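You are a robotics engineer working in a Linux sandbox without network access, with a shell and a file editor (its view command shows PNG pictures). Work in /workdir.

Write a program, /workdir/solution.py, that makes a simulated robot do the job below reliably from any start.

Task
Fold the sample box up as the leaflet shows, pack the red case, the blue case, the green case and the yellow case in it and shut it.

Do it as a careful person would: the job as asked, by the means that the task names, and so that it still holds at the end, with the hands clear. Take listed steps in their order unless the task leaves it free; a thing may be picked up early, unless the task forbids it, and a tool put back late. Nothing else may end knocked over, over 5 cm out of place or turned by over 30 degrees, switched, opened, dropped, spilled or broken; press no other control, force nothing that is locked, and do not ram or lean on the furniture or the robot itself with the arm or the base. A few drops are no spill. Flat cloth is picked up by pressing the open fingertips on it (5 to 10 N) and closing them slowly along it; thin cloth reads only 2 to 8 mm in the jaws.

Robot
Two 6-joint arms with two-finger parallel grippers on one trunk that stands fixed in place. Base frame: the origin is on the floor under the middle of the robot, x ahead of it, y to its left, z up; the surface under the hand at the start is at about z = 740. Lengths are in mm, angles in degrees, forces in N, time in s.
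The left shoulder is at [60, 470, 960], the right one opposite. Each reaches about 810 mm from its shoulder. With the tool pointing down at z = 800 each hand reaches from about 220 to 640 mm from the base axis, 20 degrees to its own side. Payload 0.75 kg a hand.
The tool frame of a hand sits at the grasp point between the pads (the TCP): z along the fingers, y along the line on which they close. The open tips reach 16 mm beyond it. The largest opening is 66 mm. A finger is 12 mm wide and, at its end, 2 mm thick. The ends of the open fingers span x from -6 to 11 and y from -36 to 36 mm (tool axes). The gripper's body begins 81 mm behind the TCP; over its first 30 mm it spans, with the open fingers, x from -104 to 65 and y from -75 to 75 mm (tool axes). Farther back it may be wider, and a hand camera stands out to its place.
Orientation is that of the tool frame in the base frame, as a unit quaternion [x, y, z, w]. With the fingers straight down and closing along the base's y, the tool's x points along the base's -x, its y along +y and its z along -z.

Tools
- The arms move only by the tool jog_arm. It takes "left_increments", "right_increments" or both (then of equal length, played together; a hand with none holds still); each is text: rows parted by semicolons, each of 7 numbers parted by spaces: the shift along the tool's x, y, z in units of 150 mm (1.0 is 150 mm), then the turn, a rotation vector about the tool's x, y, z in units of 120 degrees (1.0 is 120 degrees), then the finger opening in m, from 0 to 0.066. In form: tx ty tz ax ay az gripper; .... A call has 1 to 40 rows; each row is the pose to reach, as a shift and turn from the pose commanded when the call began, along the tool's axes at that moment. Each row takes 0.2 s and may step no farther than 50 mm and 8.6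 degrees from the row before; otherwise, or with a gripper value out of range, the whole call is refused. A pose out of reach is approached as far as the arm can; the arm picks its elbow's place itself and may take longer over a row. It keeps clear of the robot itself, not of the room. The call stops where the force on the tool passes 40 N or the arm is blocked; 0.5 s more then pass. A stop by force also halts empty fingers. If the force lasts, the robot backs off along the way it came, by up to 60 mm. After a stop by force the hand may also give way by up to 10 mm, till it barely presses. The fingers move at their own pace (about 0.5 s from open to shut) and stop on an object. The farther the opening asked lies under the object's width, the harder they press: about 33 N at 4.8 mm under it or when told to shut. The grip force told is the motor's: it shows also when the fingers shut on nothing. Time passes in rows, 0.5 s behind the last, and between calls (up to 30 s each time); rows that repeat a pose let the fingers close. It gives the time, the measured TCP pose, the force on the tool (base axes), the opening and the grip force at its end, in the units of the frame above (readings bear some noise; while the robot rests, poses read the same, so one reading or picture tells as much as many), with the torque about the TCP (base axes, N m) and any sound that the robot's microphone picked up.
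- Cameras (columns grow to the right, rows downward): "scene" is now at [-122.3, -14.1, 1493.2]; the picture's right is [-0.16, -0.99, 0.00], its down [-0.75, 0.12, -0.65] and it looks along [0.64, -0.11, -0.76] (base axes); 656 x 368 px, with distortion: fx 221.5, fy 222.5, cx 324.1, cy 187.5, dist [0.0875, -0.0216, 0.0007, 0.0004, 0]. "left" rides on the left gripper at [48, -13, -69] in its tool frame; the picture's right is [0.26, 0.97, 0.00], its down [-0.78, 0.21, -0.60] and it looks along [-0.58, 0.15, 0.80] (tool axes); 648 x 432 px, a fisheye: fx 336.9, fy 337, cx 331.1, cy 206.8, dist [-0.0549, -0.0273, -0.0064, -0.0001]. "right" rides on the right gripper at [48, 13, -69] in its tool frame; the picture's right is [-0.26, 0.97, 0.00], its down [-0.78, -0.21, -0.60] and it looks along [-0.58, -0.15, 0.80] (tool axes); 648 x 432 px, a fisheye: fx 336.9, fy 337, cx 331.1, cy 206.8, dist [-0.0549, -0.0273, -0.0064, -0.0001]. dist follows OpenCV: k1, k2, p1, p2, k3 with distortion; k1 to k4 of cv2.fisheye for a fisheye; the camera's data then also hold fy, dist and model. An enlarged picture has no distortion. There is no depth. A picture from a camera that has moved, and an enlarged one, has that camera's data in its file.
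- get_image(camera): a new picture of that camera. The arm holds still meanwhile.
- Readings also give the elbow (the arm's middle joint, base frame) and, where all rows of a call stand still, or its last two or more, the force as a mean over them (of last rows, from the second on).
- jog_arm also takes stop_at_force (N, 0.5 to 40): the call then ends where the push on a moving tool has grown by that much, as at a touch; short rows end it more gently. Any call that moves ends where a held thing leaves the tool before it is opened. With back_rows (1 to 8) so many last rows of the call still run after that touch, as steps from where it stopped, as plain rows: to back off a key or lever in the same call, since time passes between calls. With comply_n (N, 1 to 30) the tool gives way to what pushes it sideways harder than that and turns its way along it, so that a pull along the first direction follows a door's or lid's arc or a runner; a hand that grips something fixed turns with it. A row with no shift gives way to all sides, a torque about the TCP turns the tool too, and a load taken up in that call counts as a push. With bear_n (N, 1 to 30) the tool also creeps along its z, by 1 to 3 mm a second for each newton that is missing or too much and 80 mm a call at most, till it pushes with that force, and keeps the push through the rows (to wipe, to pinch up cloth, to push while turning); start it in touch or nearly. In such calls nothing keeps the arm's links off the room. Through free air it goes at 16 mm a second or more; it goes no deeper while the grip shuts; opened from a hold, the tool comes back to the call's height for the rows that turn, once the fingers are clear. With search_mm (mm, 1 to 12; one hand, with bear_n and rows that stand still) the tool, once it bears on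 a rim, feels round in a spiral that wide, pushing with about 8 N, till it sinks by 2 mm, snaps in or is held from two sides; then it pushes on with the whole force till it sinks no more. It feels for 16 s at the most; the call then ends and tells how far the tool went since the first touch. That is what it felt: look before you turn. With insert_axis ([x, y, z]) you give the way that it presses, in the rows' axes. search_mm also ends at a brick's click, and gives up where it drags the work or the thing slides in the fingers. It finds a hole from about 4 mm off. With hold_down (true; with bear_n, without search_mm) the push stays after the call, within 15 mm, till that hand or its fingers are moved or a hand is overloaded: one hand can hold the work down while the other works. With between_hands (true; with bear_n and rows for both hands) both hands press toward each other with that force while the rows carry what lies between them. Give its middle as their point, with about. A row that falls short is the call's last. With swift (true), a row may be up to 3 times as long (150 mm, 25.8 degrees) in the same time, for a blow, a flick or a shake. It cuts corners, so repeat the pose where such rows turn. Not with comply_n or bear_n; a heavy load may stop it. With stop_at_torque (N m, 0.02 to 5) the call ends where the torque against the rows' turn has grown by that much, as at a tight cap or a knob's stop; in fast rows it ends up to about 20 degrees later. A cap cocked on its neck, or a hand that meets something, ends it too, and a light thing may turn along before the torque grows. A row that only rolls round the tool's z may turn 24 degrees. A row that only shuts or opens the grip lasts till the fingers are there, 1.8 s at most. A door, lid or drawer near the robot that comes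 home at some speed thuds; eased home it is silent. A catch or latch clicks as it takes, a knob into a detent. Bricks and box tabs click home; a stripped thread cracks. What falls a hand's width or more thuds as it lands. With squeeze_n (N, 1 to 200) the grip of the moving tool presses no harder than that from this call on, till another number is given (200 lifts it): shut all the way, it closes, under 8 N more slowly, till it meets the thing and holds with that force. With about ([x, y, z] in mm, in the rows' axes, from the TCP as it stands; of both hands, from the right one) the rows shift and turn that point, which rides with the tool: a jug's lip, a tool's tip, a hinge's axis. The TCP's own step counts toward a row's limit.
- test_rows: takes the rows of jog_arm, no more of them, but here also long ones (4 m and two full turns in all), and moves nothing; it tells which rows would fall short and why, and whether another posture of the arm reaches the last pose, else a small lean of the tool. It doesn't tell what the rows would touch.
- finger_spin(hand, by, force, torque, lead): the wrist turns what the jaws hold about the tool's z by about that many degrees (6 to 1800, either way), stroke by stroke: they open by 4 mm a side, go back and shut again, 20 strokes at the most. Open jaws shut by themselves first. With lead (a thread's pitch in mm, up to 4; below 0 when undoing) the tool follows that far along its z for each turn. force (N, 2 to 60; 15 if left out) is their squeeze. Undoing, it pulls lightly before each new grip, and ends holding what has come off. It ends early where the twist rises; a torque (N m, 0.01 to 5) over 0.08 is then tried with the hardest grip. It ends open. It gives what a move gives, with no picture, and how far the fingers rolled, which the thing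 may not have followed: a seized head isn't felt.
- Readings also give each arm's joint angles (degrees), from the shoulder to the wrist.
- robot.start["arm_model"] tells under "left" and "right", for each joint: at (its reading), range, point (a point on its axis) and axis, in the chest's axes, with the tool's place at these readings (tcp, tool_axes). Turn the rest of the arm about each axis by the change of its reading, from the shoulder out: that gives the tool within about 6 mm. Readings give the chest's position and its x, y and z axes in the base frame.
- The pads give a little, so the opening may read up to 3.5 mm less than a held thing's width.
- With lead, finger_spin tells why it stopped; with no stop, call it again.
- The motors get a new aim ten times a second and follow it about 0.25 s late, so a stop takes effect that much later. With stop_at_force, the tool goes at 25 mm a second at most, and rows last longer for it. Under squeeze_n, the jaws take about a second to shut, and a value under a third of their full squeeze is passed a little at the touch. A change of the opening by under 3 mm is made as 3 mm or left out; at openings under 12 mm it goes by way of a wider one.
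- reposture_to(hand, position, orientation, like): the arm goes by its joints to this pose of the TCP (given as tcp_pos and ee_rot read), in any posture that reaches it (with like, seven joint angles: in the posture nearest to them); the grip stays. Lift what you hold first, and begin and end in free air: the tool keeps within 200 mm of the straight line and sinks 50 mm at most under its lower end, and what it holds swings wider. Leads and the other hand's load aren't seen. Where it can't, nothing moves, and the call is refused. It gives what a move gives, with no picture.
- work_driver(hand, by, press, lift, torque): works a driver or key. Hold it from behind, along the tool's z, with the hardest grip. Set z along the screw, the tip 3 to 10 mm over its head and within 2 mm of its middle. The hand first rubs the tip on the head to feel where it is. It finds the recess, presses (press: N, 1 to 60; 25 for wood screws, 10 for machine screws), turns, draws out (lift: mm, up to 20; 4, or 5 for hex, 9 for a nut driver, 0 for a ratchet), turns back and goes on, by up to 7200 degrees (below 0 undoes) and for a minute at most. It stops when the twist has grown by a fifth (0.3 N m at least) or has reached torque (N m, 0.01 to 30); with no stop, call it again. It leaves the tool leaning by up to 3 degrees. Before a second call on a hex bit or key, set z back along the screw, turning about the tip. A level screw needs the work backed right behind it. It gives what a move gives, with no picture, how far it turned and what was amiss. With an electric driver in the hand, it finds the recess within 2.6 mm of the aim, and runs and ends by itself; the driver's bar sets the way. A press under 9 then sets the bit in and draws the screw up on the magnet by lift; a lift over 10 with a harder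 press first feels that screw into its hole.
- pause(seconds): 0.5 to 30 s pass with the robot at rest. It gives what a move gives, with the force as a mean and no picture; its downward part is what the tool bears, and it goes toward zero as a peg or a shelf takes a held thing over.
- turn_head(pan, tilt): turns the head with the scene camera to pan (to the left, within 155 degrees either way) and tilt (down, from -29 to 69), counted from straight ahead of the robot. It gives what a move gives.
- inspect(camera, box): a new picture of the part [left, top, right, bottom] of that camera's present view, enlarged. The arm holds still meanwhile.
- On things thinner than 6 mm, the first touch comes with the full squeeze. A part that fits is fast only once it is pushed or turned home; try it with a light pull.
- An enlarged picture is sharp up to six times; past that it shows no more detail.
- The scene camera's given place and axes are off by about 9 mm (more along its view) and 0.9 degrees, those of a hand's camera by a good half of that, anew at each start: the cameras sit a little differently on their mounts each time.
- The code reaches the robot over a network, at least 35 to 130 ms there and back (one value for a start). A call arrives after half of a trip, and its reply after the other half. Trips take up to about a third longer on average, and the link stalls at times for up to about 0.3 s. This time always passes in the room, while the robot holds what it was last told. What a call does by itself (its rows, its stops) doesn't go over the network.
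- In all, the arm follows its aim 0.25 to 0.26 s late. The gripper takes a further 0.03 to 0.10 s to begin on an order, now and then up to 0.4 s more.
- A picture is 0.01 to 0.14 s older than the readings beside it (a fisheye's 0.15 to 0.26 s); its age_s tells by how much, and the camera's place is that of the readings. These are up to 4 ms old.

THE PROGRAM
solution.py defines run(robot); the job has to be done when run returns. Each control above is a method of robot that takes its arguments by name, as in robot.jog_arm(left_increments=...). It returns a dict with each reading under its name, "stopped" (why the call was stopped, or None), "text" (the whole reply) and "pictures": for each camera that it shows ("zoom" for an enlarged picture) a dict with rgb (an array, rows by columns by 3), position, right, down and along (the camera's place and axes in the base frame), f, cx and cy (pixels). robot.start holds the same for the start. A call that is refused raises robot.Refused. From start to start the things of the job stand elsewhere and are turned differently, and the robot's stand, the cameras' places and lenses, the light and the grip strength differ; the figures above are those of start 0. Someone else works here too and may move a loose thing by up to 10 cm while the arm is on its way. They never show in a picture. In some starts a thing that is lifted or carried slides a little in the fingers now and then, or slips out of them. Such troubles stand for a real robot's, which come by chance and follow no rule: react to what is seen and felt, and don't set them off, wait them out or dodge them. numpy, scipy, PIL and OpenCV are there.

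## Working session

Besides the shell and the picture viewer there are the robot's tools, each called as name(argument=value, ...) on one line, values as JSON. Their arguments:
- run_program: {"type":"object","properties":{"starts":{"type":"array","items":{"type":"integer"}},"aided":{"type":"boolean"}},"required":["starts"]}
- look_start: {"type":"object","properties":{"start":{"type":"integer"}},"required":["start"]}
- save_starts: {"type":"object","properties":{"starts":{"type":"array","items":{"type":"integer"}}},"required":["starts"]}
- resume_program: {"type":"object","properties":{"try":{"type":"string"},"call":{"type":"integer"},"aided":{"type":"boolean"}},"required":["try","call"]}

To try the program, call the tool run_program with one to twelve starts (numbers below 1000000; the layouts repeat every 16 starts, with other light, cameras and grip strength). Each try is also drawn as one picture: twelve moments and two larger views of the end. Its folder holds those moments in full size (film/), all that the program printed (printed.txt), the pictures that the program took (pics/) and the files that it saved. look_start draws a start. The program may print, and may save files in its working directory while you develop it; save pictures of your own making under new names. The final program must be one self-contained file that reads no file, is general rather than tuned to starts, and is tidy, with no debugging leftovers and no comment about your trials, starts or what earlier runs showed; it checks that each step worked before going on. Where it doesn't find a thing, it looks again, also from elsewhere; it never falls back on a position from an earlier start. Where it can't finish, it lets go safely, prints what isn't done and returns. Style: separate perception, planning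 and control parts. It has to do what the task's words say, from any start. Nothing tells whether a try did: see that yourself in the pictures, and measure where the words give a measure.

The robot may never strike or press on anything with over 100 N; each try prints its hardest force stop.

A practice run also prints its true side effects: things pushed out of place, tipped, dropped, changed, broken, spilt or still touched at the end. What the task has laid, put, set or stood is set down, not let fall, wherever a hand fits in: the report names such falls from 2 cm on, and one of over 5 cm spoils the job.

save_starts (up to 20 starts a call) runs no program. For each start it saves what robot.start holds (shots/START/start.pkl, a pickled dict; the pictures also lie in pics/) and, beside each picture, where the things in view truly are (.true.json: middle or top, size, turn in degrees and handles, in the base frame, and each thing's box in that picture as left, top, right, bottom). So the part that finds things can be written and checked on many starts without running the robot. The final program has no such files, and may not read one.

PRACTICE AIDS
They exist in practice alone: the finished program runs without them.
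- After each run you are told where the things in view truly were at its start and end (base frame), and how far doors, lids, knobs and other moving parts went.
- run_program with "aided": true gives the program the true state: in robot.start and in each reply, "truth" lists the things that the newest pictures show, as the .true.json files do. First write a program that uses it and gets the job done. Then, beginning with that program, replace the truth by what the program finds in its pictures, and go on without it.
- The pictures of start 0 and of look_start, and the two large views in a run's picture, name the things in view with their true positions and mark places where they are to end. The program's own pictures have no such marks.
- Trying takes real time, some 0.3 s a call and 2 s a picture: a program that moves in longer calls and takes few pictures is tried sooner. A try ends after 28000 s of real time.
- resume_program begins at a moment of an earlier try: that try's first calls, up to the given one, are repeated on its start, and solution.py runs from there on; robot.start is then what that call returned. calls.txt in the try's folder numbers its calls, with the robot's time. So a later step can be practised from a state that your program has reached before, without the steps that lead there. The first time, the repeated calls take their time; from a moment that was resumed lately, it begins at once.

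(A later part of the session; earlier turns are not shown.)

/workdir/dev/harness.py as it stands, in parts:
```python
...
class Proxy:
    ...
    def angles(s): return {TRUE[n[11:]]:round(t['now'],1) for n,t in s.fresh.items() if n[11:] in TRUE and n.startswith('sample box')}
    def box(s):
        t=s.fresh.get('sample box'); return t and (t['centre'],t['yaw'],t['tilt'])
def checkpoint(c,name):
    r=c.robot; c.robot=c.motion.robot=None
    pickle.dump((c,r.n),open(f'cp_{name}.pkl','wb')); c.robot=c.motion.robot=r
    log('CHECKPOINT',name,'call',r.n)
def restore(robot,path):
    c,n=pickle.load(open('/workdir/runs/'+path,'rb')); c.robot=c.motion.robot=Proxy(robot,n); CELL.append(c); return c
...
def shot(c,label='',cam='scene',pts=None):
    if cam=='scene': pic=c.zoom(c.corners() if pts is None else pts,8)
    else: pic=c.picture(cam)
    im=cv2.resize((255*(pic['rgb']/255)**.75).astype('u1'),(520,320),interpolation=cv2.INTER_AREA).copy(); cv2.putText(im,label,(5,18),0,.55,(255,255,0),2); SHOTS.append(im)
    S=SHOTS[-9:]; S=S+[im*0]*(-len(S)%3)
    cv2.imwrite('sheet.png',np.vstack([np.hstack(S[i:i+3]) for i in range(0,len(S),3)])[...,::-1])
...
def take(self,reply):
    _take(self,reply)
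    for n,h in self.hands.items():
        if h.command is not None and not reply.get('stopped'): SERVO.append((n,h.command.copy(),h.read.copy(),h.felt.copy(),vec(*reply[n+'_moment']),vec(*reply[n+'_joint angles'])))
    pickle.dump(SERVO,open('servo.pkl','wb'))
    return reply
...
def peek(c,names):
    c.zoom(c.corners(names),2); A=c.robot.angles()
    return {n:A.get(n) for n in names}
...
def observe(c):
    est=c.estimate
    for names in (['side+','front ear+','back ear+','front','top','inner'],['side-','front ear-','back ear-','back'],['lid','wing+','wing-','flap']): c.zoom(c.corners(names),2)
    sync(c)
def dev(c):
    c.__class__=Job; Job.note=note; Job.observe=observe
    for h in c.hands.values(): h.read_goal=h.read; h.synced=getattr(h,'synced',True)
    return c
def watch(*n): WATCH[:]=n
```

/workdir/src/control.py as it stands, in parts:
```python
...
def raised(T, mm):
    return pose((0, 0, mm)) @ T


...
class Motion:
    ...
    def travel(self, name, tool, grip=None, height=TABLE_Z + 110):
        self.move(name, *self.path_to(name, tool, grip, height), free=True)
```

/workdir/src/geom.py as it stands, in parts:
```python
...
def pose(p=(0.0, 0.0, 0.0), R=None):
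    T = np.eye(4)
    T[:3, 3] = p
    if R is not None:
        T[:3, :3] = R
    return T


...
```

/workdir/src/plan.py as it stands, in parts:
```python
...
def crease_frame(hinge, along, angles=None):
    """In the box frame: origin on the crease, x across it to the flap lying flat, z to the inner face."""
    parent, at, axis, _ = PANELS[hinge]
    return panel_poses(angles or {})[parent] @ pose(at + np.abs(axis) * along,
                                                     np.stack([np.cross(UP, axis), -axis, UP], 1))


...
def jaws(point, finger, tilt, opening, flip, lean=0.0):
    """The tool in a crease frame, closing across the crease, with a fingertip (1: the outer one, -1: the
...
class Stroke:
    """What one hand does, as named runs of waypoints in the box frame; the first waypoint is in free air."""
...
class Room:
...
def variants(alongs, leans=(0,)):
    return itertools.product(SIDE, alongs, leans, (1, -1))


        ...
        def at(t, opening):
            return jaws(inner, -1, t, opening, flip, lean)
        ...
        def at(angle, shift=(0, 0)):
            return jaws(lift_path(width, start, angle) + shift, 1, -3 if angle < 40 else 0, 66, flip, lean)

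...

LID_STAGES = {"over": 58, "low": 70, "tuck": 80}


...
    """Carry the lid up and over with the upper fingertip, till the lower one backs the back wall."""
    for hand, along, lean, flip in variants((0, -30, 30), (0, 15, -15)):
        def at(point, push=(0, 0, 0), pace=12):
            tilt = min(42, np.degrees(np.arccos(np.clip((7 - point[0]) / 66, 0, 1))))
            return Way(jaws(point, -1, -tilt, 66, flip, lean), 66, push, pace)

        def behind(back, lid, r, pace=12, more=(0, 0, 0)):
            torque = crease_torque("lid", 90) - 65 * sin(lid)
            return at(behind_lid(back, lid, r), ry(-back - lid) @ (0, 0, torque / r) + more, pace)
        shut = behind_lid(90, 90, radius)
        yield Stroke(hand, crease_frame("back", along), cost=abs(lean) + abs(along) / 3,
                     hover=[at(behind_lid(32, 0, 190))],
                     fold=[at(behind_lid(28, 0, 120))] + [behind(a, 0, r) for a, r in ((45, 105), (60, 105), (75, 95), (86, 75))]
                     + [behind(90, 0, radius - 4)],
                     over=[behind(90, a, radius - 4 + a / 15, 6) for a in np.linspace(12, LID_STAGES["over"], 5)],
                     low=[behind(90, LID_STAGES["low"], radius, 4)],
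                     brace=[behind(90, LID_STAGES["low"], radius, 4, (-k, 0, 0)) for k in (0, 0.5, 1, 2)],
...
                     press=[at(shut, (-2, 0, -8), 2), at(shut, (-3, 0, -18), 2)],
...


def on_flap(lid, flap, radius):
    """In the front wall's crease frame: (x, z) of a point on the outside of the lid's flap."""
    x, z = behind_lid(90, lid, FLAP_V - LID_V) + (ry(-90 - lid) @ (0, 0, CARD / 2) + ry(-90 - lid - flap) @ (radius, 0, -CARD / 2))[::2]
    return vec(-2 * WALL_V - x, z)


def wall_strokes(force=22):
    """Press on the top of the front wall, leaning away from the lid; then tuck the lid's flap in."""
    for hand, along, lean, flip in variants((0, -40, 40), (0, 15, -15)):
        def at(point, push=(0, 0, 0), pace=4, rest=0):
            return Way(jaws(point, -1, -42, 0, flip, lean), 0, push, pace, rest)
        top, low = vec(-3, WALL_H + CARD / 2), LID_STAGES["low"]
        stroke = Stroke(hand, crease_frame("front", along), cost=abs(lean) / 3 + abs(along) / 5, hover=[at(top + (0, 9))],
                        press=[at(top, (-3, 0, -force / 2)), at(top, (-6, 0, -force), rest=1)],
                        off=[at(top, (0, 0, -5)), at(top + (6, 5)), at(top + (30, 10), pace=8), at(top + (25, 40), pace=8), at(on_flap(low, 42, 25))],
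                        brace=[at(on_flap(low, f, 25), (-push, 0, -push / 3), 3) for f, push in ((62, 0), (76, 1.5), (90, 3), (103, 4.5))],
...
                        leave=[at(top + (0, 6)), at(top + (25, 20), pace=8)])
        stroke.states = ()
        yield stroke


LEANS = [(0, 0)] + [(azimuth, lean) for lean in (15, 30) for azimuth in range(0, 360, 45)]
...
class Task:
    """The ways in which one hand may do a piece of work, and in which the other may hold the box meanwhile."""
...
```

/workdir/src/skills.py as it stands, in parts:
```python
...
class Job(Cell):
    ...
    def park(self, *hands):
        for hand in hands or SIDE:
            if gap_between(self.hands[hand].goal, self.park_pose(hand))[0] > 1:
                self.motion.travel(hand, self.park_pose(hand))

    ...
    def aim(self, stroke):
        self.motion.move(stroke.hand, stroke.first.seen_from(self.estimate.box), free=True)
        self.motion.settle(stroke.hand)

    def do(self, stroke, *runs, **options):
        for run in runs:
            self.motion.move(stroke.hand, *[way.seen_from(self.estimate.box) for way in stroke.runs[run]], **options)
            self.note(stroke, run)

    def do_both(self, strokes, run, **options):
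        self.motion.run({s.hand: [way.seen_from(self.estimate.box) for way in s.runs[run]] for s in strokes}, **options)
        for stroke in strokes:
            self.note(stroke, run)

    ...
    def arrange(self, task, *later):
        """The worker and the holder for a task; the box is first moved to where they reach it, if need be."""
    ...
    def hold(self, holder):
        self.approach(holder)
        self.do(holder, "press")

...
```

View /workdir/s.png

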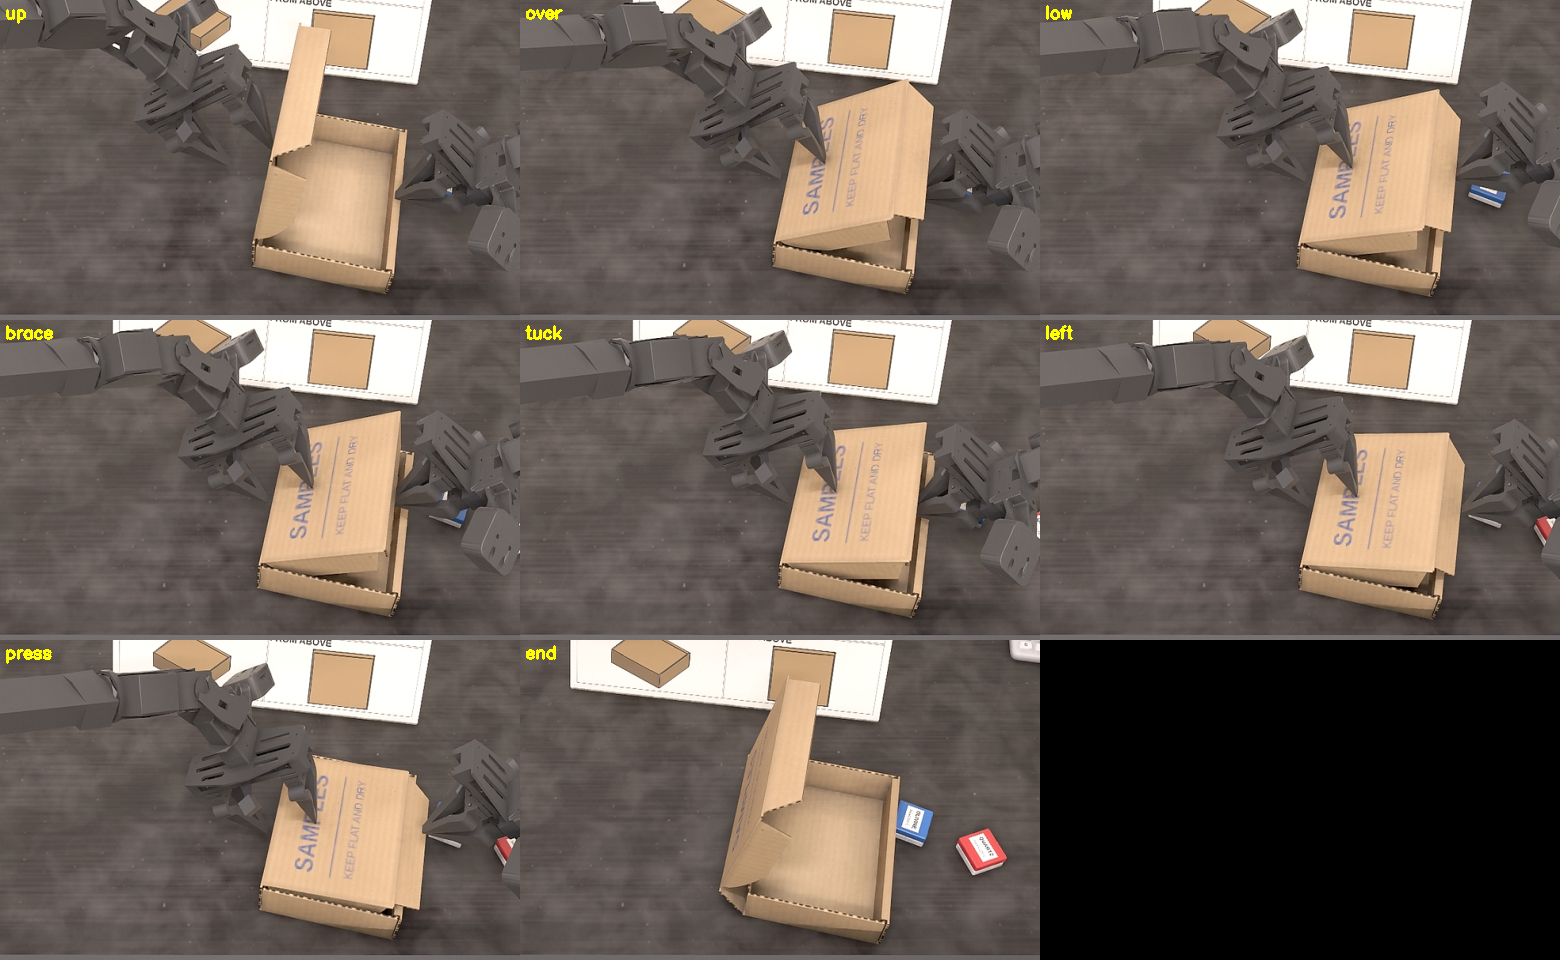

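```bash
cd /workdir; python3 - <<'E'
s=open('src/plan.py').read()
s=s.replace("def lid_strokes(radius=54):","def lid_strokes(radius=51):")
s=s.replace("np.clip((CARD / 2 - point[0]) / 66, 0, 1)","np.clip((7 - point[0]) / 66, 0, 1)")
s=s.replace("for k in (0, 1, 2, 3)]","for k in (0, 0.5, 1, 2)]")
s=s.replace("tuck=[behind(90, LID_STAGES[\"tuck\"], radius, 3, (-3, 0, 0))],","tuck=[behind(90, LID_STAGES[\"tuck\"], radius, 3, (-2, 0, -2))],\n                     down=[behind(90, 84, radius, 2, (-2, 0, -7))],")
s=s.replace("leave=[at(shut, pace=3), at(shut + (12, 14), pace=5), at(shut + (20, 50))])","leave=[at(shut, pace=3), Way(raised(at(shut).tool, 12), pace=4), Way(pose((12, 0, 50)) @ at(shut).tool)])")
s=s.replace("tuck=[at(on_flap(LID_STAGES[\"tuck\"], 100, 18), (-5, 0, -1), 3, 2)],","tuck=[at(top + (-10, 4), (-4, 0, -2), 3, 2)],")
open('src/plan.py','w').write(s)
E
cat > solution.py <<'E'
import sys; sys.path.insert(0,'/workdir/dev')
from harness import *
@guarded
def run(robot):
    c=dev(restore(robot,'061_start10/cp_raised.pkl')); m=c.motion
    watch('back','lid','flap')
    w,h=c.arrange(Task(lid_strokes(),wall_strokes()))
    print(w.hand,h.hand)
    c.hold(h); m.travel(w.hand,c.estimate.box@w.first.tool,66,TABLE_Z+190); c.aim(w); c.do(w,'fold')
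    c.do(w,'over'); checkpoint(c,'over')
    c.do(h,'off'); c.do(w,'low'); shot(c,'low'); shot(c,'low',h.hand); c.do_both((w,h),'brace'); c.do_both((w,h),'tuck'); shot(c,'tuck'); c.do(w,'down'); shot(c,'down',h.hand); c.do(h,'leave')
    c.do(w,'press');  print(m.reply.get('heard')); checkpoint(c,'press')
    m.take(c.robot.pause(seconds=8)); c.do(w,'leave'); shot(c,'left',h.hand); c.park(); c.observe(); shot(c,'end'); m.take(c.robot.pause(seconds=30)); print(peek(c,['back','lid','flap']))
E
```

```text
(no output)
```

resume_program(try="061_start10", call=723, aided=true)

```text
start 10: the program ran to its end; ended at 1158 s after 45 calls; force stops 0; side effects: none; picture: runs/063_start10/film.png
truly, at the start (base frame, mm): sample box middle [357.0, -25.0, 741.0], turned -8.0 degrees; red case middle [339.0, -344.0, 749.0], turned -161.0 degrees; sample box inside top [357.0, -24.0, 743.0], turned -8.0 degrees; blue case middle [377.0, -268.0, 749.0], turned 156.0 degrees; green case middle [276.0, 315.0, 749.0], turned 180.0 degrees; yellow case middle [474.0, 343.0, 749.0], turned -114.0 degrees; sample box inner wall middle [337.0, -174.0, 741.0], turned to 0.0 degrees (shut 90.0, open 0.0); sample box wall top middle [340.0, -149.0, 741.0], turned to -0.0 degrees (shut 90.0, open 0.0); sample box front wall middle [343.0, -124.0, 741.0], turned to -0.0 degrees (shut 90.0, open 0.0); sample box right front ear middle [456.0, -141.0, 741.0], turned to -0.0 degrees (shut 90.0, open 0.0); sample box lid middle [383.0, 166.0, 741.0], turned to 0.0 degrees (shut 90.0, open 0.0); sample box left front ear middle [230.0, -111.0, 741.0], turned to -0.0 degrees (shut 90.0, open 0.0); sample box right side middle [470.0, -41.0, 741.0], turned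 to 0.0 degrees (shut 90.0, open 0.0); sample box lid flap middle [395.0, 255.0, 741.0], turned to 0.0 degrees (shut 90.0, open 0.0); sample box left lid wing middle [280.0, 183.0, 741.0], turned to 0.0 degrees (shut 90.0, open 0.0); sample box back wall middle [370.0, 73.0, 741.0], turned to -0.0 degrees (shut 90.0, open 0.0)
truly, at the end (base frame, mm): sample box middle [346.0, -124.0, 741.0], turned -13.0 degrees; red case middle [339.0, -344.0, 749.0], turned -161.0 degrees; sample box inside top [346.0, -122.0, 743.0], turned -13.0 degrees; blue case middle [377.0, -268.0, 749.0], turned 156.0 degrees; green case middle [276.0, 315.0, 749.0], turned 180.0 degrees; yellow case middle [474.0, 343.0, 749.0], turned -114.0 degrees; sample box wall top middle [329.0, -196.0, 787.0], turned to 88.5 degrees (shut 90.0, open 0.0); sample box front wall middle [329.0, -199.0, 764.0], turned to 89.3 degrees (shut 90.0, open 0.0); sample box inner wall middle [330.0, -192.0, 765.0], turned to 90.6 degrees (shut 90.0, open 0.0); sample box left front ear middle [268.0, -182.0, 764.0], turned to 89.6 degrees (shut 90.0, open 0.0); sample box lid flap middle [360.0, -60.0, 932.0], turned to 5.3 degrees (shut 90.0, open 0.0); sample box right side middle [435.0, -144.0, 764.0], turned to 89.1 degrees (shut 90.0, open 0.0); sample box left side middle [256.0, -104.0, 764.0], turned to 89.2 degrees (shut 90.0, open 0.0); sample box right lid wing middle [443.0, -73.0, 844.0], turned to 101.3 degrees (shut 90.0, open 0.0); sample box left lid wing middle [278.0, -36.0, 844.0], turned to 96.3 degrees (shut 90.0, open 0.0); sample box lid middle [365.0, -38.0, 846.0], turned to 53.9 degrees (shut 90.0, open 0.0)
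truly, parts that move: sample box inner wall turns from 90 (shut) to 0 (open) degrees: 0 at the start, 0 to 90.6 on the way, 90.6 at the end; sample box wall top turns from 90 (shut) to 0 (open) degrees: -0 at the start, -0 to 88.5 on the way, 88.5 at the end; sample box front wall turns from 90 (shut) to 0 (open) degrees: -0 at the start, -0 to 90.6 on the way, 89.3 at the end; sample box right front ear turns from 90 (shut) to 0 (open) degrees: -0 at the start, -0 to 89.6 on the way, 89.6 at the end; sample box lid turns from 90 (shut) to 0 (open) degrees: 0 at the start, -0.1 to 92.4 on the way, 53.9 at the end; sample box left front ear turns from 90 (shut) to 0 (open) degrees: -0 at the start, -0 to 90.1 on the way, 89.6 at the end; sample box right side turns from 90 (shut) to 0 (open) degrees: 0 at the start, 0 to 89.2 on the way, 89.1 at the end; sample box lid flap turns from 90 (shut) to 0 (open) degrees: 0 at the start, -20.3 to 109.7 on the way, 5.3 at the end
```

```bash
cd /workdir; d=$(ls -d runs/*/ | tail -1); grep -v '^sync' ${d}out.txt | cut -c1-200; cp ${d}sheet.png s.png
```

```text
left right
   r press tip [-3.2 -2.4 47.1] off [-0.2 -2.4  0.6] F [ 5.7 -1.5 20.9] w 0.0 {'back': 39.7, 'lid': None, 'flap': 64.1} [351.0, -120.0, 741.0]
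   l fold tip [20.   3.2 71.5] off [-5.9  3.2  1.5] F [2.9 2.3 2.3] w 65.6 {'back': 90.2, 'lid': 5.9, 'flap': None} [351.0, -119.0, 741.0]
   l over tip [-14.8  -3.6  50.1] off [ 2.9 -3.6 -1.3] F [4.6 2.1 2.7] w 65.6 {'back': 90.6, 'lid': 53.6, 'flap': 64.1} [351.0, -119.0, 741.0]
CHECKPOINT over call 734
   r off tip [ 5.4  1.  85.2] off [ 0.4  1.  -0.7] F [ 1.8 -1.5  0.5] w 0.0 {'back': 90.6, 'lid': 52.4, 'flap': 64.1} [347.0, -124.0, 741.0]
   l low tip [-21.1  -2.   49.2] off [-0.8 -2.   4. ] F [5.6 3.2 6.4] w 65.6 {'back': 90.6, 'lid': 58.9, 'flap': 66.7} [348.0, -126.0, 741.0]
   l brace tip [-22.   -2.5  48.6] off [-1.8 -2.5  3.4] F [5.4 2.6 6.9] w 65.6 {'back': 90.6, 'lid': 60.0, 'flap': 105.8} [348.0, -126.0, 741.0]
   r brace tip [-13.    1.6  67.7] off [ 1.3  1.6 -1.7] F [ 4.1 -0.6 -0.5] w 0.0 {'back': 90.6, 'lid': 60.0, 'flap': 105.8} [348.0, -126.0, 741.0]
   l tuck tip [-24.3  -2.1  44.5] off [-2.8 -2.1  5.8] F [4.4 2.6 8.3] w 65.8 {'back': 90.6, 'lid': 68.2, 'flap': 109.7} [347.0, -127.0, 741.0]
   r tuck tip [-11.5   0.2  48.3] off [ 1.5  0.2 -2.2] F [ 1.6  1.1 -0.9] w 0.0 {'back': 90.6, 'lid': 68.2, 'flap': 109.7} [347.0, -127.0, 741.0]
   l down tip [-24.3  -2.   44.3] off [-2.5 -2.   8.6] F [ 5.7  2.5 12.8] w 66.0 {'back': 90.6, 'lid': 68.6, 'flap': 109.6} [347.0, -127.0, 741.0]
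   r leave tip [23.6 -0.5 64.9] off [ 1.6 -0.5 -1.6] F [-0.9  1.3 -2.8] w 0.0 {'back': 90.4, 'lid': 72.2, 'flap': 43.9} [347.0, -127.0, 741.0]
   l press tip [-23.8  -1.9  37.9] off [-1.8 -1.9  7.1] F [ 4.3 -0.8 17.5] w 66.0 {'back': 86.4, 'lid': 84.4, 'flap': 9.6} [347.0, -127.0, 742.0]
None
CHECKPOINT press call 754
   l leave tip [-9.6 -1.4 81.4] off [ 0.4 -1.4  0.6] F [-2.3 -2.5 -1.4] w 65.6 {'back': 86.6, 'lid': 86.5, 'flap': 5.0} [346.0, -124.0, 741.0]
{'back': None, 'lid': 53.9, 'flap': 5.3}
CHECKPOINT end call 768
```

View /workdir/s.png

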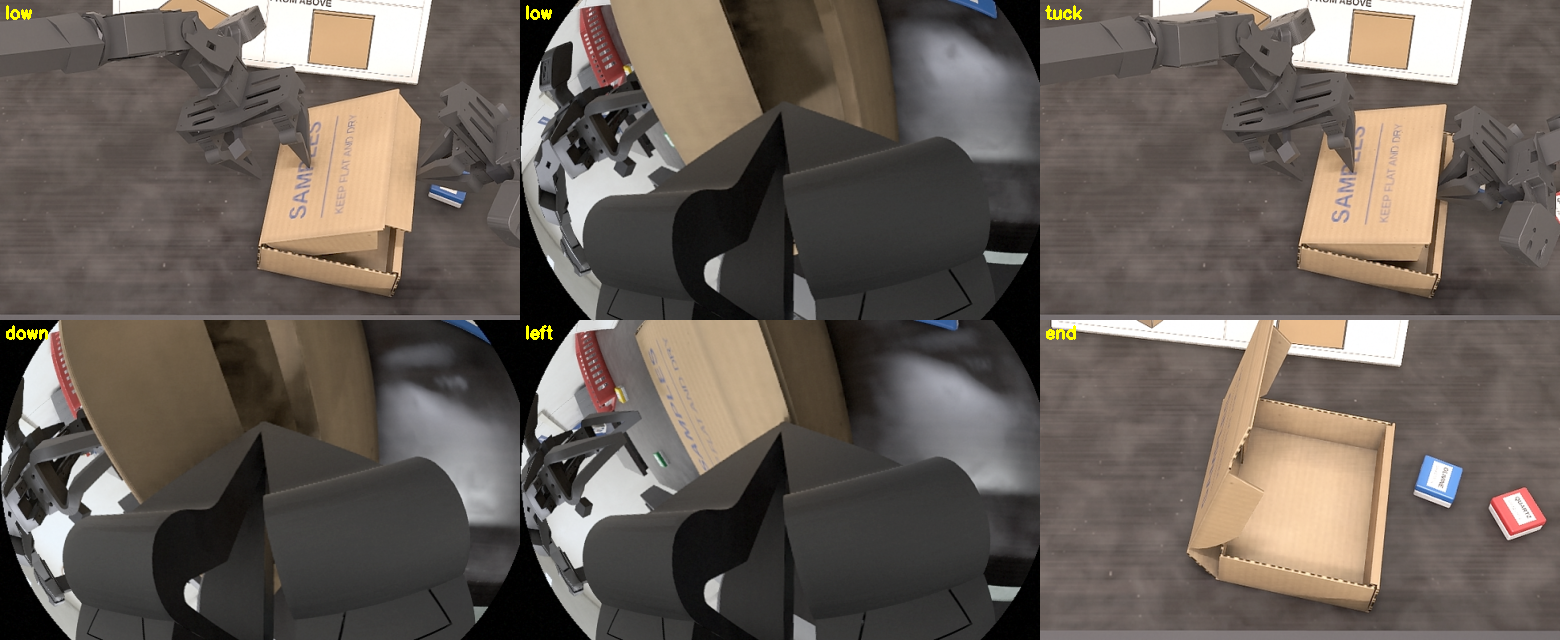

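```bash
cd /workdir; python3 - <<'E'
s=open('src/plan.py').read()
a=s.index('def wall_strokes'); b=s.index('LEANS = ')
s=s[:a]+'''def wall_strokes(lid=LID_STAGES["low"], force=22, radius=22):
    """Press on the top of the front wall, leaning away from the lid; then tuck the lid's flap in."""
    for hand, along, lean, flip in variants((0, -40, 40), (0, 15, -15)):
        def at(point, push=(0, 0, 0), pace=4, rest=0):
            return Way(jaws(point, -1, -42, 0, flip, lean), 0, push, pace, rest)
        top, face = vec(-3, WALL_H + CARD / 2), on_flap(lid, 62, radius)
        stroke = Stroke(hand, crease_frame("front", along), cost=abs(lean) / 3 + abs(along) / 5, hover=[at(top + (0, 9))],
                        press=[at(top, (-3, 0, -force / 2)), at(top, (-6, 0, -force), rest=1)],
                        off=[at(top, (0, 0, -5)), at(top + (6, 5)), at(top + (45, 20), pace=10)],
                        near=[at(face + (30, 14), pace=10), at(face + (8, 9), pace=8)],
                        brace=[at(on_flap(lid, f, radius), (-push, 0, -push / 3), 3) for f, push in ((62, 0), (76, 1.5), (90, 3), (103, 4.5))],
                        tuck=[at(top + (-9, 4), (-4.5, 0, -2), 3, 2)],
                        leave=[at(top + (0, 6)), at(top + (25, 20), pace=8)])
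        stroke.states = ()
        yield stroke


'''+s[b:]
s=s.replace('LID_STAGES = {"over": 58, "low": 70, "tuck": 80}','LID_STAGES = {"over": 60, "low": 73, "tuck": 82}')
open('src/plan.py','w').write(s)
E
cat > solution.py <<'E'
import sys; sys.path.insert(0,'/workdir/dev')
from harness import *
@guarded
def run(robot):
    c=dev(restore(robot,'061_start10/cp_raised.pkl')); m=c.motion
    watch('back','lid','flap')
    t=Task(lid_strokes(),wall_strokes()); w,h=c.arrange(t)
    c.hold(h); m.travel(w.hand,c.estimate.box@w.first.tool,66,TABLE_Z+190); c.aim(w); c.do(w,'fold')
    c.do(w,'over'); checkpoint(c,'over')
    c.do(h,'off'); c.do(w,'low'); c.observe(); h=list(wall_strokes(c.estimate.angles['lid']))[t.holders.index(h)]
    c.do(h,'near'); shot(c,'near'); shot(c,'near',h.hand); c.do_both((w,h),'brace'); shot(c,'brace',h.hand); c.do_both((w,h),'tuck'); shot(c,'tuck',h.hand); c.do(w,'down'); c.do(h,'leave')
    c.do(w,'press');  print(m.reply.get('heard')); checkpoint(c,'press')
    m.take(c.robot.pause(seconds=8)); c.do(w,'leave'); shot(c,'left',h.hand); c.park(); c.observe(); shot(c,'end'); m.take(c.robot.pause(seconds=30)); print(peek(c,['back','lid','flap']))
E
```

```text
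(no output)
```

resume_program(try="061_start10", call=723, aided=true)

```text
start 10: the program ran to its end; ended at 1101 s after 31 calls; force stops 1, the hardest at 43 N; side effects: flat box lid is still touched; flat box flap is still touched; picture: runs/064_start10/film.png
truly, at the start (base frame, mm): sample box middle [357.0, -25.0, 741.0], turned -8.0 degrees; red case middle [339.0, -344.0, 749.0], turned -161.0 degrees; sample box inside top [357.0, -24.0, 743.0], turned -8.0 degrees; blue case middle [377.0, -268.0, 749.0], turned 156.0 degrees; green case middle [276.0, 315.0, 749.0], turned 180.0 degrees; yellow case middle [474.0, 343.0, 749.0], turned -114.0 degrees; sample box inner wall middle [337.0, -174.0, 741.0], turned to 0.0 degrees (shut 90.0, open 0.0); sample box wall top middle [340.0, -149.0, 741.0], turned to -0.0 degrees (shut 90.0, open 0.0); sample box front wall middle [343.0, -124.0, 741.0], turned to -0.0 degrees (shut 90.0, open 0.0); sample box right front ear middle [456.0, -141.0, 741.0], turned to -0.0 degrees (shut 90.0, open 0.0); sample box lid middle [383.0, 166.0, 741.0], turned to 0.0 degrees (shut 90.0, open 0.0); sample box left front ear middle [230.0, -111.0, 741.0], turned to -0.0 degrees (shut 90.0, open 0.0); sample box right side middle [470.0, -41.0, 741.0], turned to 0.0 degrees (shut 90.0, open 0.0); sample box lid flap middle [395.0, 255.0, 741.0], turned to 0.0 degrees (shut 90.0, open 0.0); sample box left lid wing middle [280.0, 183.0, 741.0], turned to 0.0 degrees (shut 90.0, open 0.0); sample box back wall middle [370.0, 73.0, 741.0], turned to -0.0 degrees (shut 90.0, open 0.0)
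truly, at the end (base frame, mm): sample box middle [352.0, -116.0, 741.0], turned -13.0 degrees; red case middle [339.0, -344.0, 749.0], turned -161.0 degrees; sample box inside top [352.0, -115.0, 743.0], turned -13.0 degrees; blue case middle [377.0, -268.0, 749.0], turned 156.0 degrees; green case middle [276.0, 315.0, 749.0], turned 180.0 degrees; yellow case middle [474.0, 343.0, 749.0], turned -114.0 degrees; sample box lid flap middle [337.0, -182.0, 805.0], turned to 75.9 degrees (shut 90.0, open 0.0); sample box back wall middle [369.0, -40.0, 764.0], turned to 85.9 degrees (shut 90.0, open 0.0); sample box wall top middle [335.0, -188.0, 787.0], turned to 88.6 degrees (shut 90.0, open 0.0); sample box lid middle [354.0, -106.0, 804.0], turned to 80.0 degrees (shut 90.0, open 0.0); sample box inner wall middle [336.0, -184.0, 765.0], turned to 90.5 degrees (shut 90.0, open 0.0); sample box front wall middle [335.0, -191.0, 764.0], turned to 89.3 degrees (shut 90.0, open 0.0); sample box right back ear middle [433.0, -60.0, 764.0], turned to 89.2 degrees (shut 90.0, open 0.0); sample box left back ear middle [303.0, -30.0, 764.0], turned to 89.2 degrees (shut 90.0, open 0.0); sample box right front ear middle [397.0, -202.0, 764.0], turned to 89.6 degrees (shut 90.0, open 0.0); sample box left front ear middle [274.0, -174.0, 764.0], turned to 89.6 degrees (shut 90.0, open 0.0)
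truly, parts that move: sample box inner wall turns from 90 (shut) to 0 (open) degrees: 0 at the start, 0 to 90.6 on the way, 90.5 at the end; sample box wall top turns from 90 (shut) to 0 (open) degrees: -0 at the start, -0 to 88.6 on the way, 88.6 at the end; sample box front wall turns from 90 (shut) to 0 (open) degrees: -0 at the start, -0 to 90.6 on the way, 89.3 at the end; sample box right front ear turns from 90 (shut) to 0 (open) degrees: -0 at the start, -0 to 89.6 on the way, 89.6 at the end; sample box lid turns from 90 (shut) to 0 (open) degrees: 0 at the start, -0.1 to 80 on the way, 80 at the end; sample box left front ear turns from 90 (shut) to 0 (open) degrees: -0 at the start, -0 to 90.1 on the way, 89.6 at the end; sample box right side turns from 90 (shut) to 0 (open) degrees: 0 at the start, 0 to 89.1 on the way, 89.1 at the end; sample box lid flap turns from 90 (shut) to 0 (open) degrees: 0 at the start, 0 to 79.8 on the way, 75.9 at the end
```

```bash
cd /workdir; d=$(ls -d runs/*/ | tail -1); cat ${d}out.txt | cut -c1-200; cp ${d}sheet.png s.png
```

```text
   r press tip [-2.8 -2.  47.2] off [ 0.2 -2.   0.7] F [ 1.5  1.9 17. ] w 0.0 {'back': 39.8, 'lid': None, 'flap': 64.1} [351.0, -120.0, 741.0]
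   l fold tip [20.2  3.5 70.8] off [-5.8  3.5  0.8] F [2.4 2.4 0.6] w 65.6 {'back': 89.8, 'lid': 5.8, 'flap': None} [351.0, -120.0, 741.0]
   l over tip [-15.3  -3.5  48.6] off [ 2.9 -3.5 -2. ] F [3.7 1.  2.6] w 65.6 {'back': 90.6, 'lid': 56.3, 'flap': 64.1} [351.0, -120.0, 741.0]
CHECKPOINT over call 737
   r off tip [42.4  0.3 67.3] off [0.4 0.3 0.8] F [-0.8  1.3 -1.6] w 0.0 {'back': 90.6, 'lid': 55.0, 'flap': 64.1} [349.0, -123.0, 741.0]
   l low tip [-20.4  -2.2  43.5] off [ 0.3 -2.2  0.1] F [2.3 1.3 3.3] w 65.6 {'back': 90.6, 'lid': 67.8, 'flap': 64.1} [349.0, -123.0, 741.0]
sync  63 109 [ 353.6 -120.7  -13.3] ([349.0, -123.0, 741.0], -12.0, 0) front:89 top:89 inner:90 back:91 lid:68 flap:64 side+:89 fe+:80 be+:91 wing+:102 side-:89 fe-:90 be-:92 wing-:97
   r near tip [ 5.3  1.4 94.1] off [-0.   1.4 -0.3] F [ 0.8 -1.3  0.7] w 0.0 {'back': 90.6, 'lid': 68.2, 'flap': 64.1} [349.0, -123.0, 741.0]
   l brace tip [-20.8  -0.7  41.1] off [-0.1 -0.7 -2.3] F [4.1 2.1 1.5] w 65.6 {'back': 85.8, 'lid': 79.5, 'flap': 78.6} [347.0, -120.0, 741.0]
   r brace tip [-14.7   0.8  76.5] off [ 1.   0.8 -0.5] F [ 4.6 -0.   1.6] w 0.0 {'back': 85.8, 'lid': 79.5, 'flap': 78.3} [347.0, -120.0, 741.0]
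Traceback (most recent call last):
  File "/workdir/dev/harness.py", line 44, in run
    try: f(robot)
         ~^^^^^^^
  File "solution.py", line 11, in run
    c.do(h,'near'); shot(c,'near'); shot(c,'near',h.hand); c.do_both((w,h),'brace'); shot(c,'brace',h.hand); c.do_both((w,h),'tuck'); shot(c,'tuck',h.hand); c.do(w,'down'); c.do(h,'leave')
                                                                                                             ~~~~~~~~~^^^^^^^^^^^^^^
  File "/workdir/src/skills.py", line 31, in do_both
    self.motion.run({s.hand: [way.seen_from(self.estimate.box) for way in s.runs[run]] for s in strokes}, **options)
    ~~~~~~~~~~~~~~~^^^^^^^^^^^^^^^^^^^^^^^^^^^^^^^^^^^^^^^^^^^^^^^^^^^^^^^^^^^^^^^^^^^^^^^^^^^^^^^^^^^^^^^^^^^^^^^^^
  File "/workdir/src/control.py", line 152, in run
    self.play(poses, grips, options)
    ~~~~~~~~~^^^^^^^^^^^^^^^^^^^^^^^
  File "/workdir/src/control.py", line 185, in play
    raise Stopped(stopped)
control.Stopped: stopped in row 10 (right hand): the force on the tool passed its limit at 43 N (the readings are from after the stop); the commanded pose is now the measured one

CHECKPOINT end call 754
```

View /workdir/s.png

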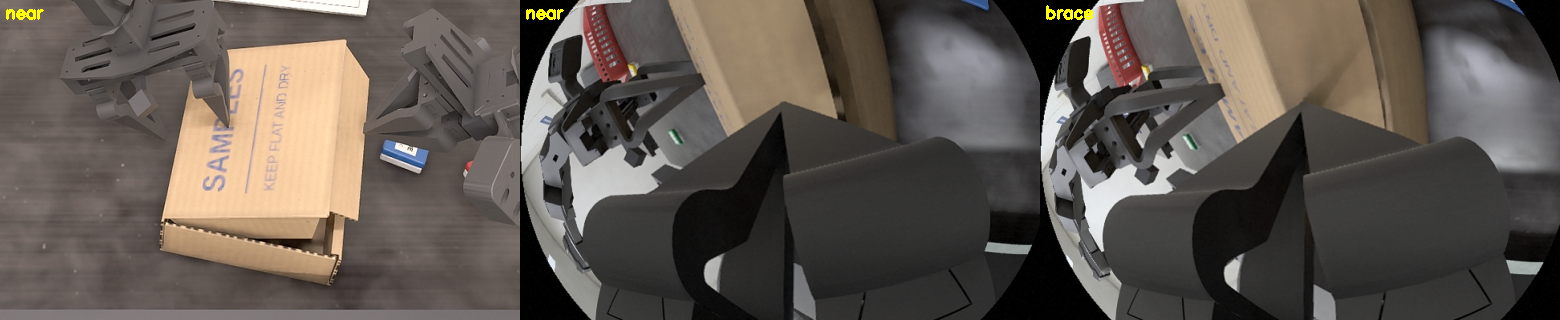

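```bash
cd /workdir; python3 - <<'E'
s=open('src/plan.py').read()
a=s.index('def on_flap'); b=s.index('LEANS = ')
s=s[:a]+'''def wall_strokes(force=22):
    """Press on the top of the front wall, leaning away from the lid; then push the edge of the lid's flap
    in over the wall with the upright back of a finger."""
    for hand, along, lean, flip in variants((0, -40, 40), (0, 15, -15)):
        def at(shift, tilt, push=(0, 0, 0), pace=4, rest=0):
            return Way(jaws(vec(0, WALL_H + CARD / 2) + shift, -1, -tilt, 0, flip, lean), 0, push, pace, rest)
        stroke = Stroke(hand, crease_frame("front", along), cost=abs(lean) / 3 + abs(along) / 5, hover=[at((-3, 9), 42)],
                        press=[at((-3, 0), 42, (-3, 0, -force / 2)), at((-3, 0), 42, (-6, 0, -force), rest=1)],
                        off=[at((-3, 0), 42, (0, 0, -5)), at((3, 5), 42), at((40, 12), 42, pace=10), at((40, 6), 19, pace=10)],
                        brace=[at((x, 6), 19, (-push, 0, 0), 4) for x, push in ((10, 0), (2, 1), (-6, 2.5), (-13, 3.5))],
                        leave=[at((0, 8), 19), at((25, 20), 19, pace=8)])
        stroke.states = ()
        yield stroke


'''+s[b:]
s=s.replace('LID_STAGES = {"over": 60, "low": 73, "tuck": 82}','LID_STAGES = {"over": 60, "low": 71, "tuck": 83}')
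s=s.replace('''tuck=[behind(90, LID_STAGES["tuck"], radius, 3, (-2, 0, -2))],\n                     down=[behind(90, 84, radius, 2, (-2, 0, -7))],''','''tuck=[behind(90, LID_STAGES["low"], radius, 2, (-2, 0, -4)), behind(90, LID_STAGES["tuck"], radius, 1.5, (-2, 0, -10))],''')
open('src/plan.py','w').write(s)
E
cat > solution.py <<'E'
import sys; sys.path.insert(0,'/workdir/dev')
from harness import *
@guarded
def run(robot):
    c=dev(restore(robot,'061_start10/cp_raised.pkl')); m=c.motion
    watch('back','lid','flap')
    t=Task(lid_strokes(),wall_strokes()); w,h=c.arrange(t)
    c.hold(h); m.travel(w.hand,c.estimate.box@w.first.tool,66,TABLE_Z+190); c.aim(w); c.do(w,'fold')
    c.do(w,'over'); checkpoint(c,'over')
    c.do(h,'off'); c.do(w,'low'); c.observe()
    shot(c,'near',h.hand); c.do_both((w,h),'brace'); shot(c,'brace',h.hand); c.do(w,'tuck'); shot(c,'tuck',h.hand); c.do(h,'leave')
    c.do(w,'press');  print(m.reply.get('heard')); checkpoint(c,'press')
    m.take(c.robot.pause(seconds=8)); c.do(w,'leave'); shot(c,'left',h.hand); c.park(); c.observe(); shot(c,'end'); m.take(c.robot.pause(seconds=30)); print(peek(c,['back','lid','flap']))
E
```

```text
(no output)
```

resume_program(try="061_start10", call=723, aided=true)

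```text
start 10: the program ran to its end; ended at 1145 s after 46 calls; force stops 0; side effects: none; picture: runs/065_start10/film.png
truly, at the start (base frame, mm): sample box middle [357.0, -25.0, 741.0], turned -8.0 degrees; red case middle [339.0, -344.0, 749.0], turned -161.0 degrees; sample box inside top [357.0, -24.0, 743.0], turned -8.0 degrees; blue case middle [377.0, -268.0, 749.0], turned 156.0 degrees; green case middle [276.0, 315.0, 749.0], turned 180.0 degrees; yellow case middle [474.0, 343.0, 749.0], turned -114.0 degrees; sample box inner wall middle [337.0, -174.0, 741.0], turned to 0.0 degrees (shut 90.0, open 0.0); sample box wall top middle [340.0, -149.0, 741.0], turned to -0.0 degrees (shut 90.0, open 0.0); sample box front wall middle [343.0, -124.0, 741.0], turned to -0.0 degrees (shut 90.0, open 0.0); sample box right front ear middle [456.0, -141.0, 741.0], turned to -0.0 degrees (shut 90.0, open 0.0); sample box lid middle [383.0, 166.0, 741.0], turned to 0.0 degrees (shut 90.0, open 0.0); sample box left front ear middle [230.0, -111.0, 741.0], turned to -0.0 degrees (shut 90.0, open 0.0); sample box right side middle [470.0, -41.0, 741.0], turned to 0.0 degrees (shut 90.0, open 0.0); sample box lid flap middle [395.0, 255.0, 741.0], turned to 0.0 degrees (shut 90.0, open 0.0); sample box left lid wing middle [280.0, 183.0, 741.0], turned to 0.0 degrees (shut 90.0, open 0.0); sample box back wall middle [370.0, 73.0, 741.0], turned to -0.0 degrees (shut 90.0, open 0.0)
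truly, at the end (base frame, mm): sample box middle [343.0, -130.0, 741.0], turned -13.0 degrees; red case middle [339.0, -344.0, 749.0], turned -161.0 degrees; sample box inside top [343.0, -128.0, 743.0], turned -13.0 degrees; blue case middle [377.0, -268.0, 749.0], turned 156.0 degrees; green case middle [276.0, 315.0, 749.0], turned 180.0 degrees; yellow case middle [474.0, 343.0, 749.0], turned -114.0 degrees; sample box wall top middle [326.0, -201.0, 787.0], turned to 88.5 degrees (shut 90.0, open 0.0); sample box front wall middle [325.0, -204.0, 764.0], turned to 89.3 degrees (shut 90.0, open 0.0); sample box inner wall middle [327.0, -197.0, 765.0], turned to 90.6 degrees (shut 90.0, open 0.0); sample box lid flap middle [328.0, -193.0, 768.0], turned to 86.6 degrees (shut 90.0, open 0.0); sample box left front ear middle [264.0, -187.0, 764.0], turned to 89.6 degrees (shut 90.0, open 0.0); sample box lid middle [344.0, -123.0, 786.0], turned to 93.0 degrees (shut 90.0, open 0.0); sample box right lid wing middle [425.0, -144.0, 769.0], turned to 101.7 degrees (shut 90.0, open 0.0); sample box right side middle [432.0, -150.0, 764.0], turned to 89.5 degrees (shut 90.0, open 0.0); sample box left lid wing middle [261.0, -106.0, 769.0], turned to 96.6 degrees (shut 90.0, open 0.0); sample box left side middle [253.0, -109.0, 764.0], turned to 89.6 degrees (shut 90.0, open 0.0)
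truly, parts that move: sample box inner wall turns from 90 (shut) to 0 (open) degrees: 0 at the start, 0 to 90.6 on the way, 90.6 at the end; sample box wall top turns from 90 (shut) to 0 (open) degrees: -0 at the start, -0 to 88.5 on the way, 88.5 at the end; sample box front wall turns from 90 (shut) to 0 (open) degrees: -0 at the start, -0 to 90.7 on the way, 89.3 at the end; sample box right front ear turns from 90 (shut) to 0 (open) degrees: -0 at the start, -0 to -0 on the way, -0 at the end; sample box lid turns from 90 (shut) to 0 (open) degrees: 0 at the start, -0.1 to 93 on the way, 93 at the end; sample box left front ear turns from 90 (shut) to 0 (open) degrees: -0 at the start, -0 to 90.2 on the way, 89.6 at the end; sample box right side turns from 90 (shut) to 0 (open) degrees: 0 at the start, 0 to 89.5 on the way, 89.5 at the end; sample box lid flap turns from 90 (shut) to 0 (open) degrees: 0 at the start, 0 to 110.1 on the way, 86.6 at the end
```

```bash
cd /workdir; d=$(ls -d runs/*/ | tail -1); cat ${d}out.txt | cut -c1-200; cp ${d}sheet.png s.png
```

```text
   r press tip [-3.2 -0.8 47. ] off [-0.2 -0.8  0.5] F [ 8.   0.1 20.5] w 0.0 {'back': 39.8, 'lid': None, 'flap': 64.1} [351.0, -120.0, 741.0]
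   l fold tip [20.3  4.3 69.9] off [-5.7  4.3 -0.1] F [2.8 1.9 0.5] w 65.6 {'back': 89.7, 'lid': 5.8, 'flap': None} [351.0, -119.0, 741.0]
   l over tip [-14.8  -2.5  47.3] off [ 3.4 -2.5 -3.3] F [3.4 3.  2.7] w 65.6 {'back': 90.6, 'lid': 58.2, 'flap': 64.1} [351.0, -119.0, 741.0]
CHECKPOINT over call 736
   r off tip [40.   0.1 53. ] off [-0.   0.1  0.5] F [ 0.8 -0.8  0.2] w 0.0 {'back': 90.6, 'lid': 57.2, 'flap': 64.1} [349.0, -122.0, 741.0]
   l low tip [-20.1  -1.   44.2] off [ 0.3 -1.  -0.4] F [2.4 1.7 3.3] w 65.8 {'back': 90.6, 'lid': 66.0, 'flap': 64.1} [348.0, -124.0, 741.0]
sync  46 94 [ 353.3 -121.9  -13.5] ([348.0, -124.0, 741.0], -12.0, 0) front:89 top:88 inner:91 back:91 lid:66 flap:64 side+:89 fe+:80 be+:91 wing+:102 side-:89 fe-:90 be-:92 wing-:97
   l brace tip [-19.8  -2.9  45. ] off [ 0.5 -2.9  0.4] F [5.4 1.6 5.8] w 65.6 {'back': 90.6, 'lid': 64.2, 'flap': 110.1} [348.0, -130.0, 741.0]
   r brace tip [-9.9  0.8 51.6] off [ 3.1  0.8 -0.9] F [ 5.9 -2.   1.1] w 0.0 {'back': 90.6, 'lid': 64.2, 'flap': 110.1} [348.0, -130.0, 741.0]
   l tuck tip [-19.   -3.8  46. ] off [ 2.8 -3.8  9.5] F [11.   8.2 20.4] w 65.6 {'back': 90.6, 'lid': 65.0, 'flap': 109.1} [348.0, -130.0, 741.0]
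   r leave tip [24.6  0.2 67.5] off [-0.4  0.2  1. ] F [-1.6  1.  -1.1] w 0.0 {'back': 88.7, 'lid': 92.4, 'flap': 87.6} [343.0, -129.0, 741.0]
   l press tip [-21.2   2.6  27.2] off [ 0.8  2.6 -3.5] F [ 3.   0.5 13.7] w 66.0 {'back': 89.7, 'lid': 93.0, 'flap': 87.1} [343.0, -129.0, 741.0]
None
CHECKPOINT press call 756
   l leave tip [-9.6 -1.1 81.4] off [ 0.4 -1.1  0.7] F [-2.4 -3.3 -0.4] w 65.6 {'back': 87.3, 'lid': 93.0, 'flap': 86.6} [343.0, -130.0, 741.0]
sync  32 108 [ 348.5 -126.6  -13.4] ([343.0, -130.0, 741.0], -13.0, 0) front:89 top:88 inner:91 back:87 lid:93 flap:87 side+:90 fe+:80 be+:89 wing+:102 side-:90 fe-:90 be-:90 wing-:97
{'back': None, 'lid': 93.0, 'flap': 86.6}
CHECKPOINT end call 769
```

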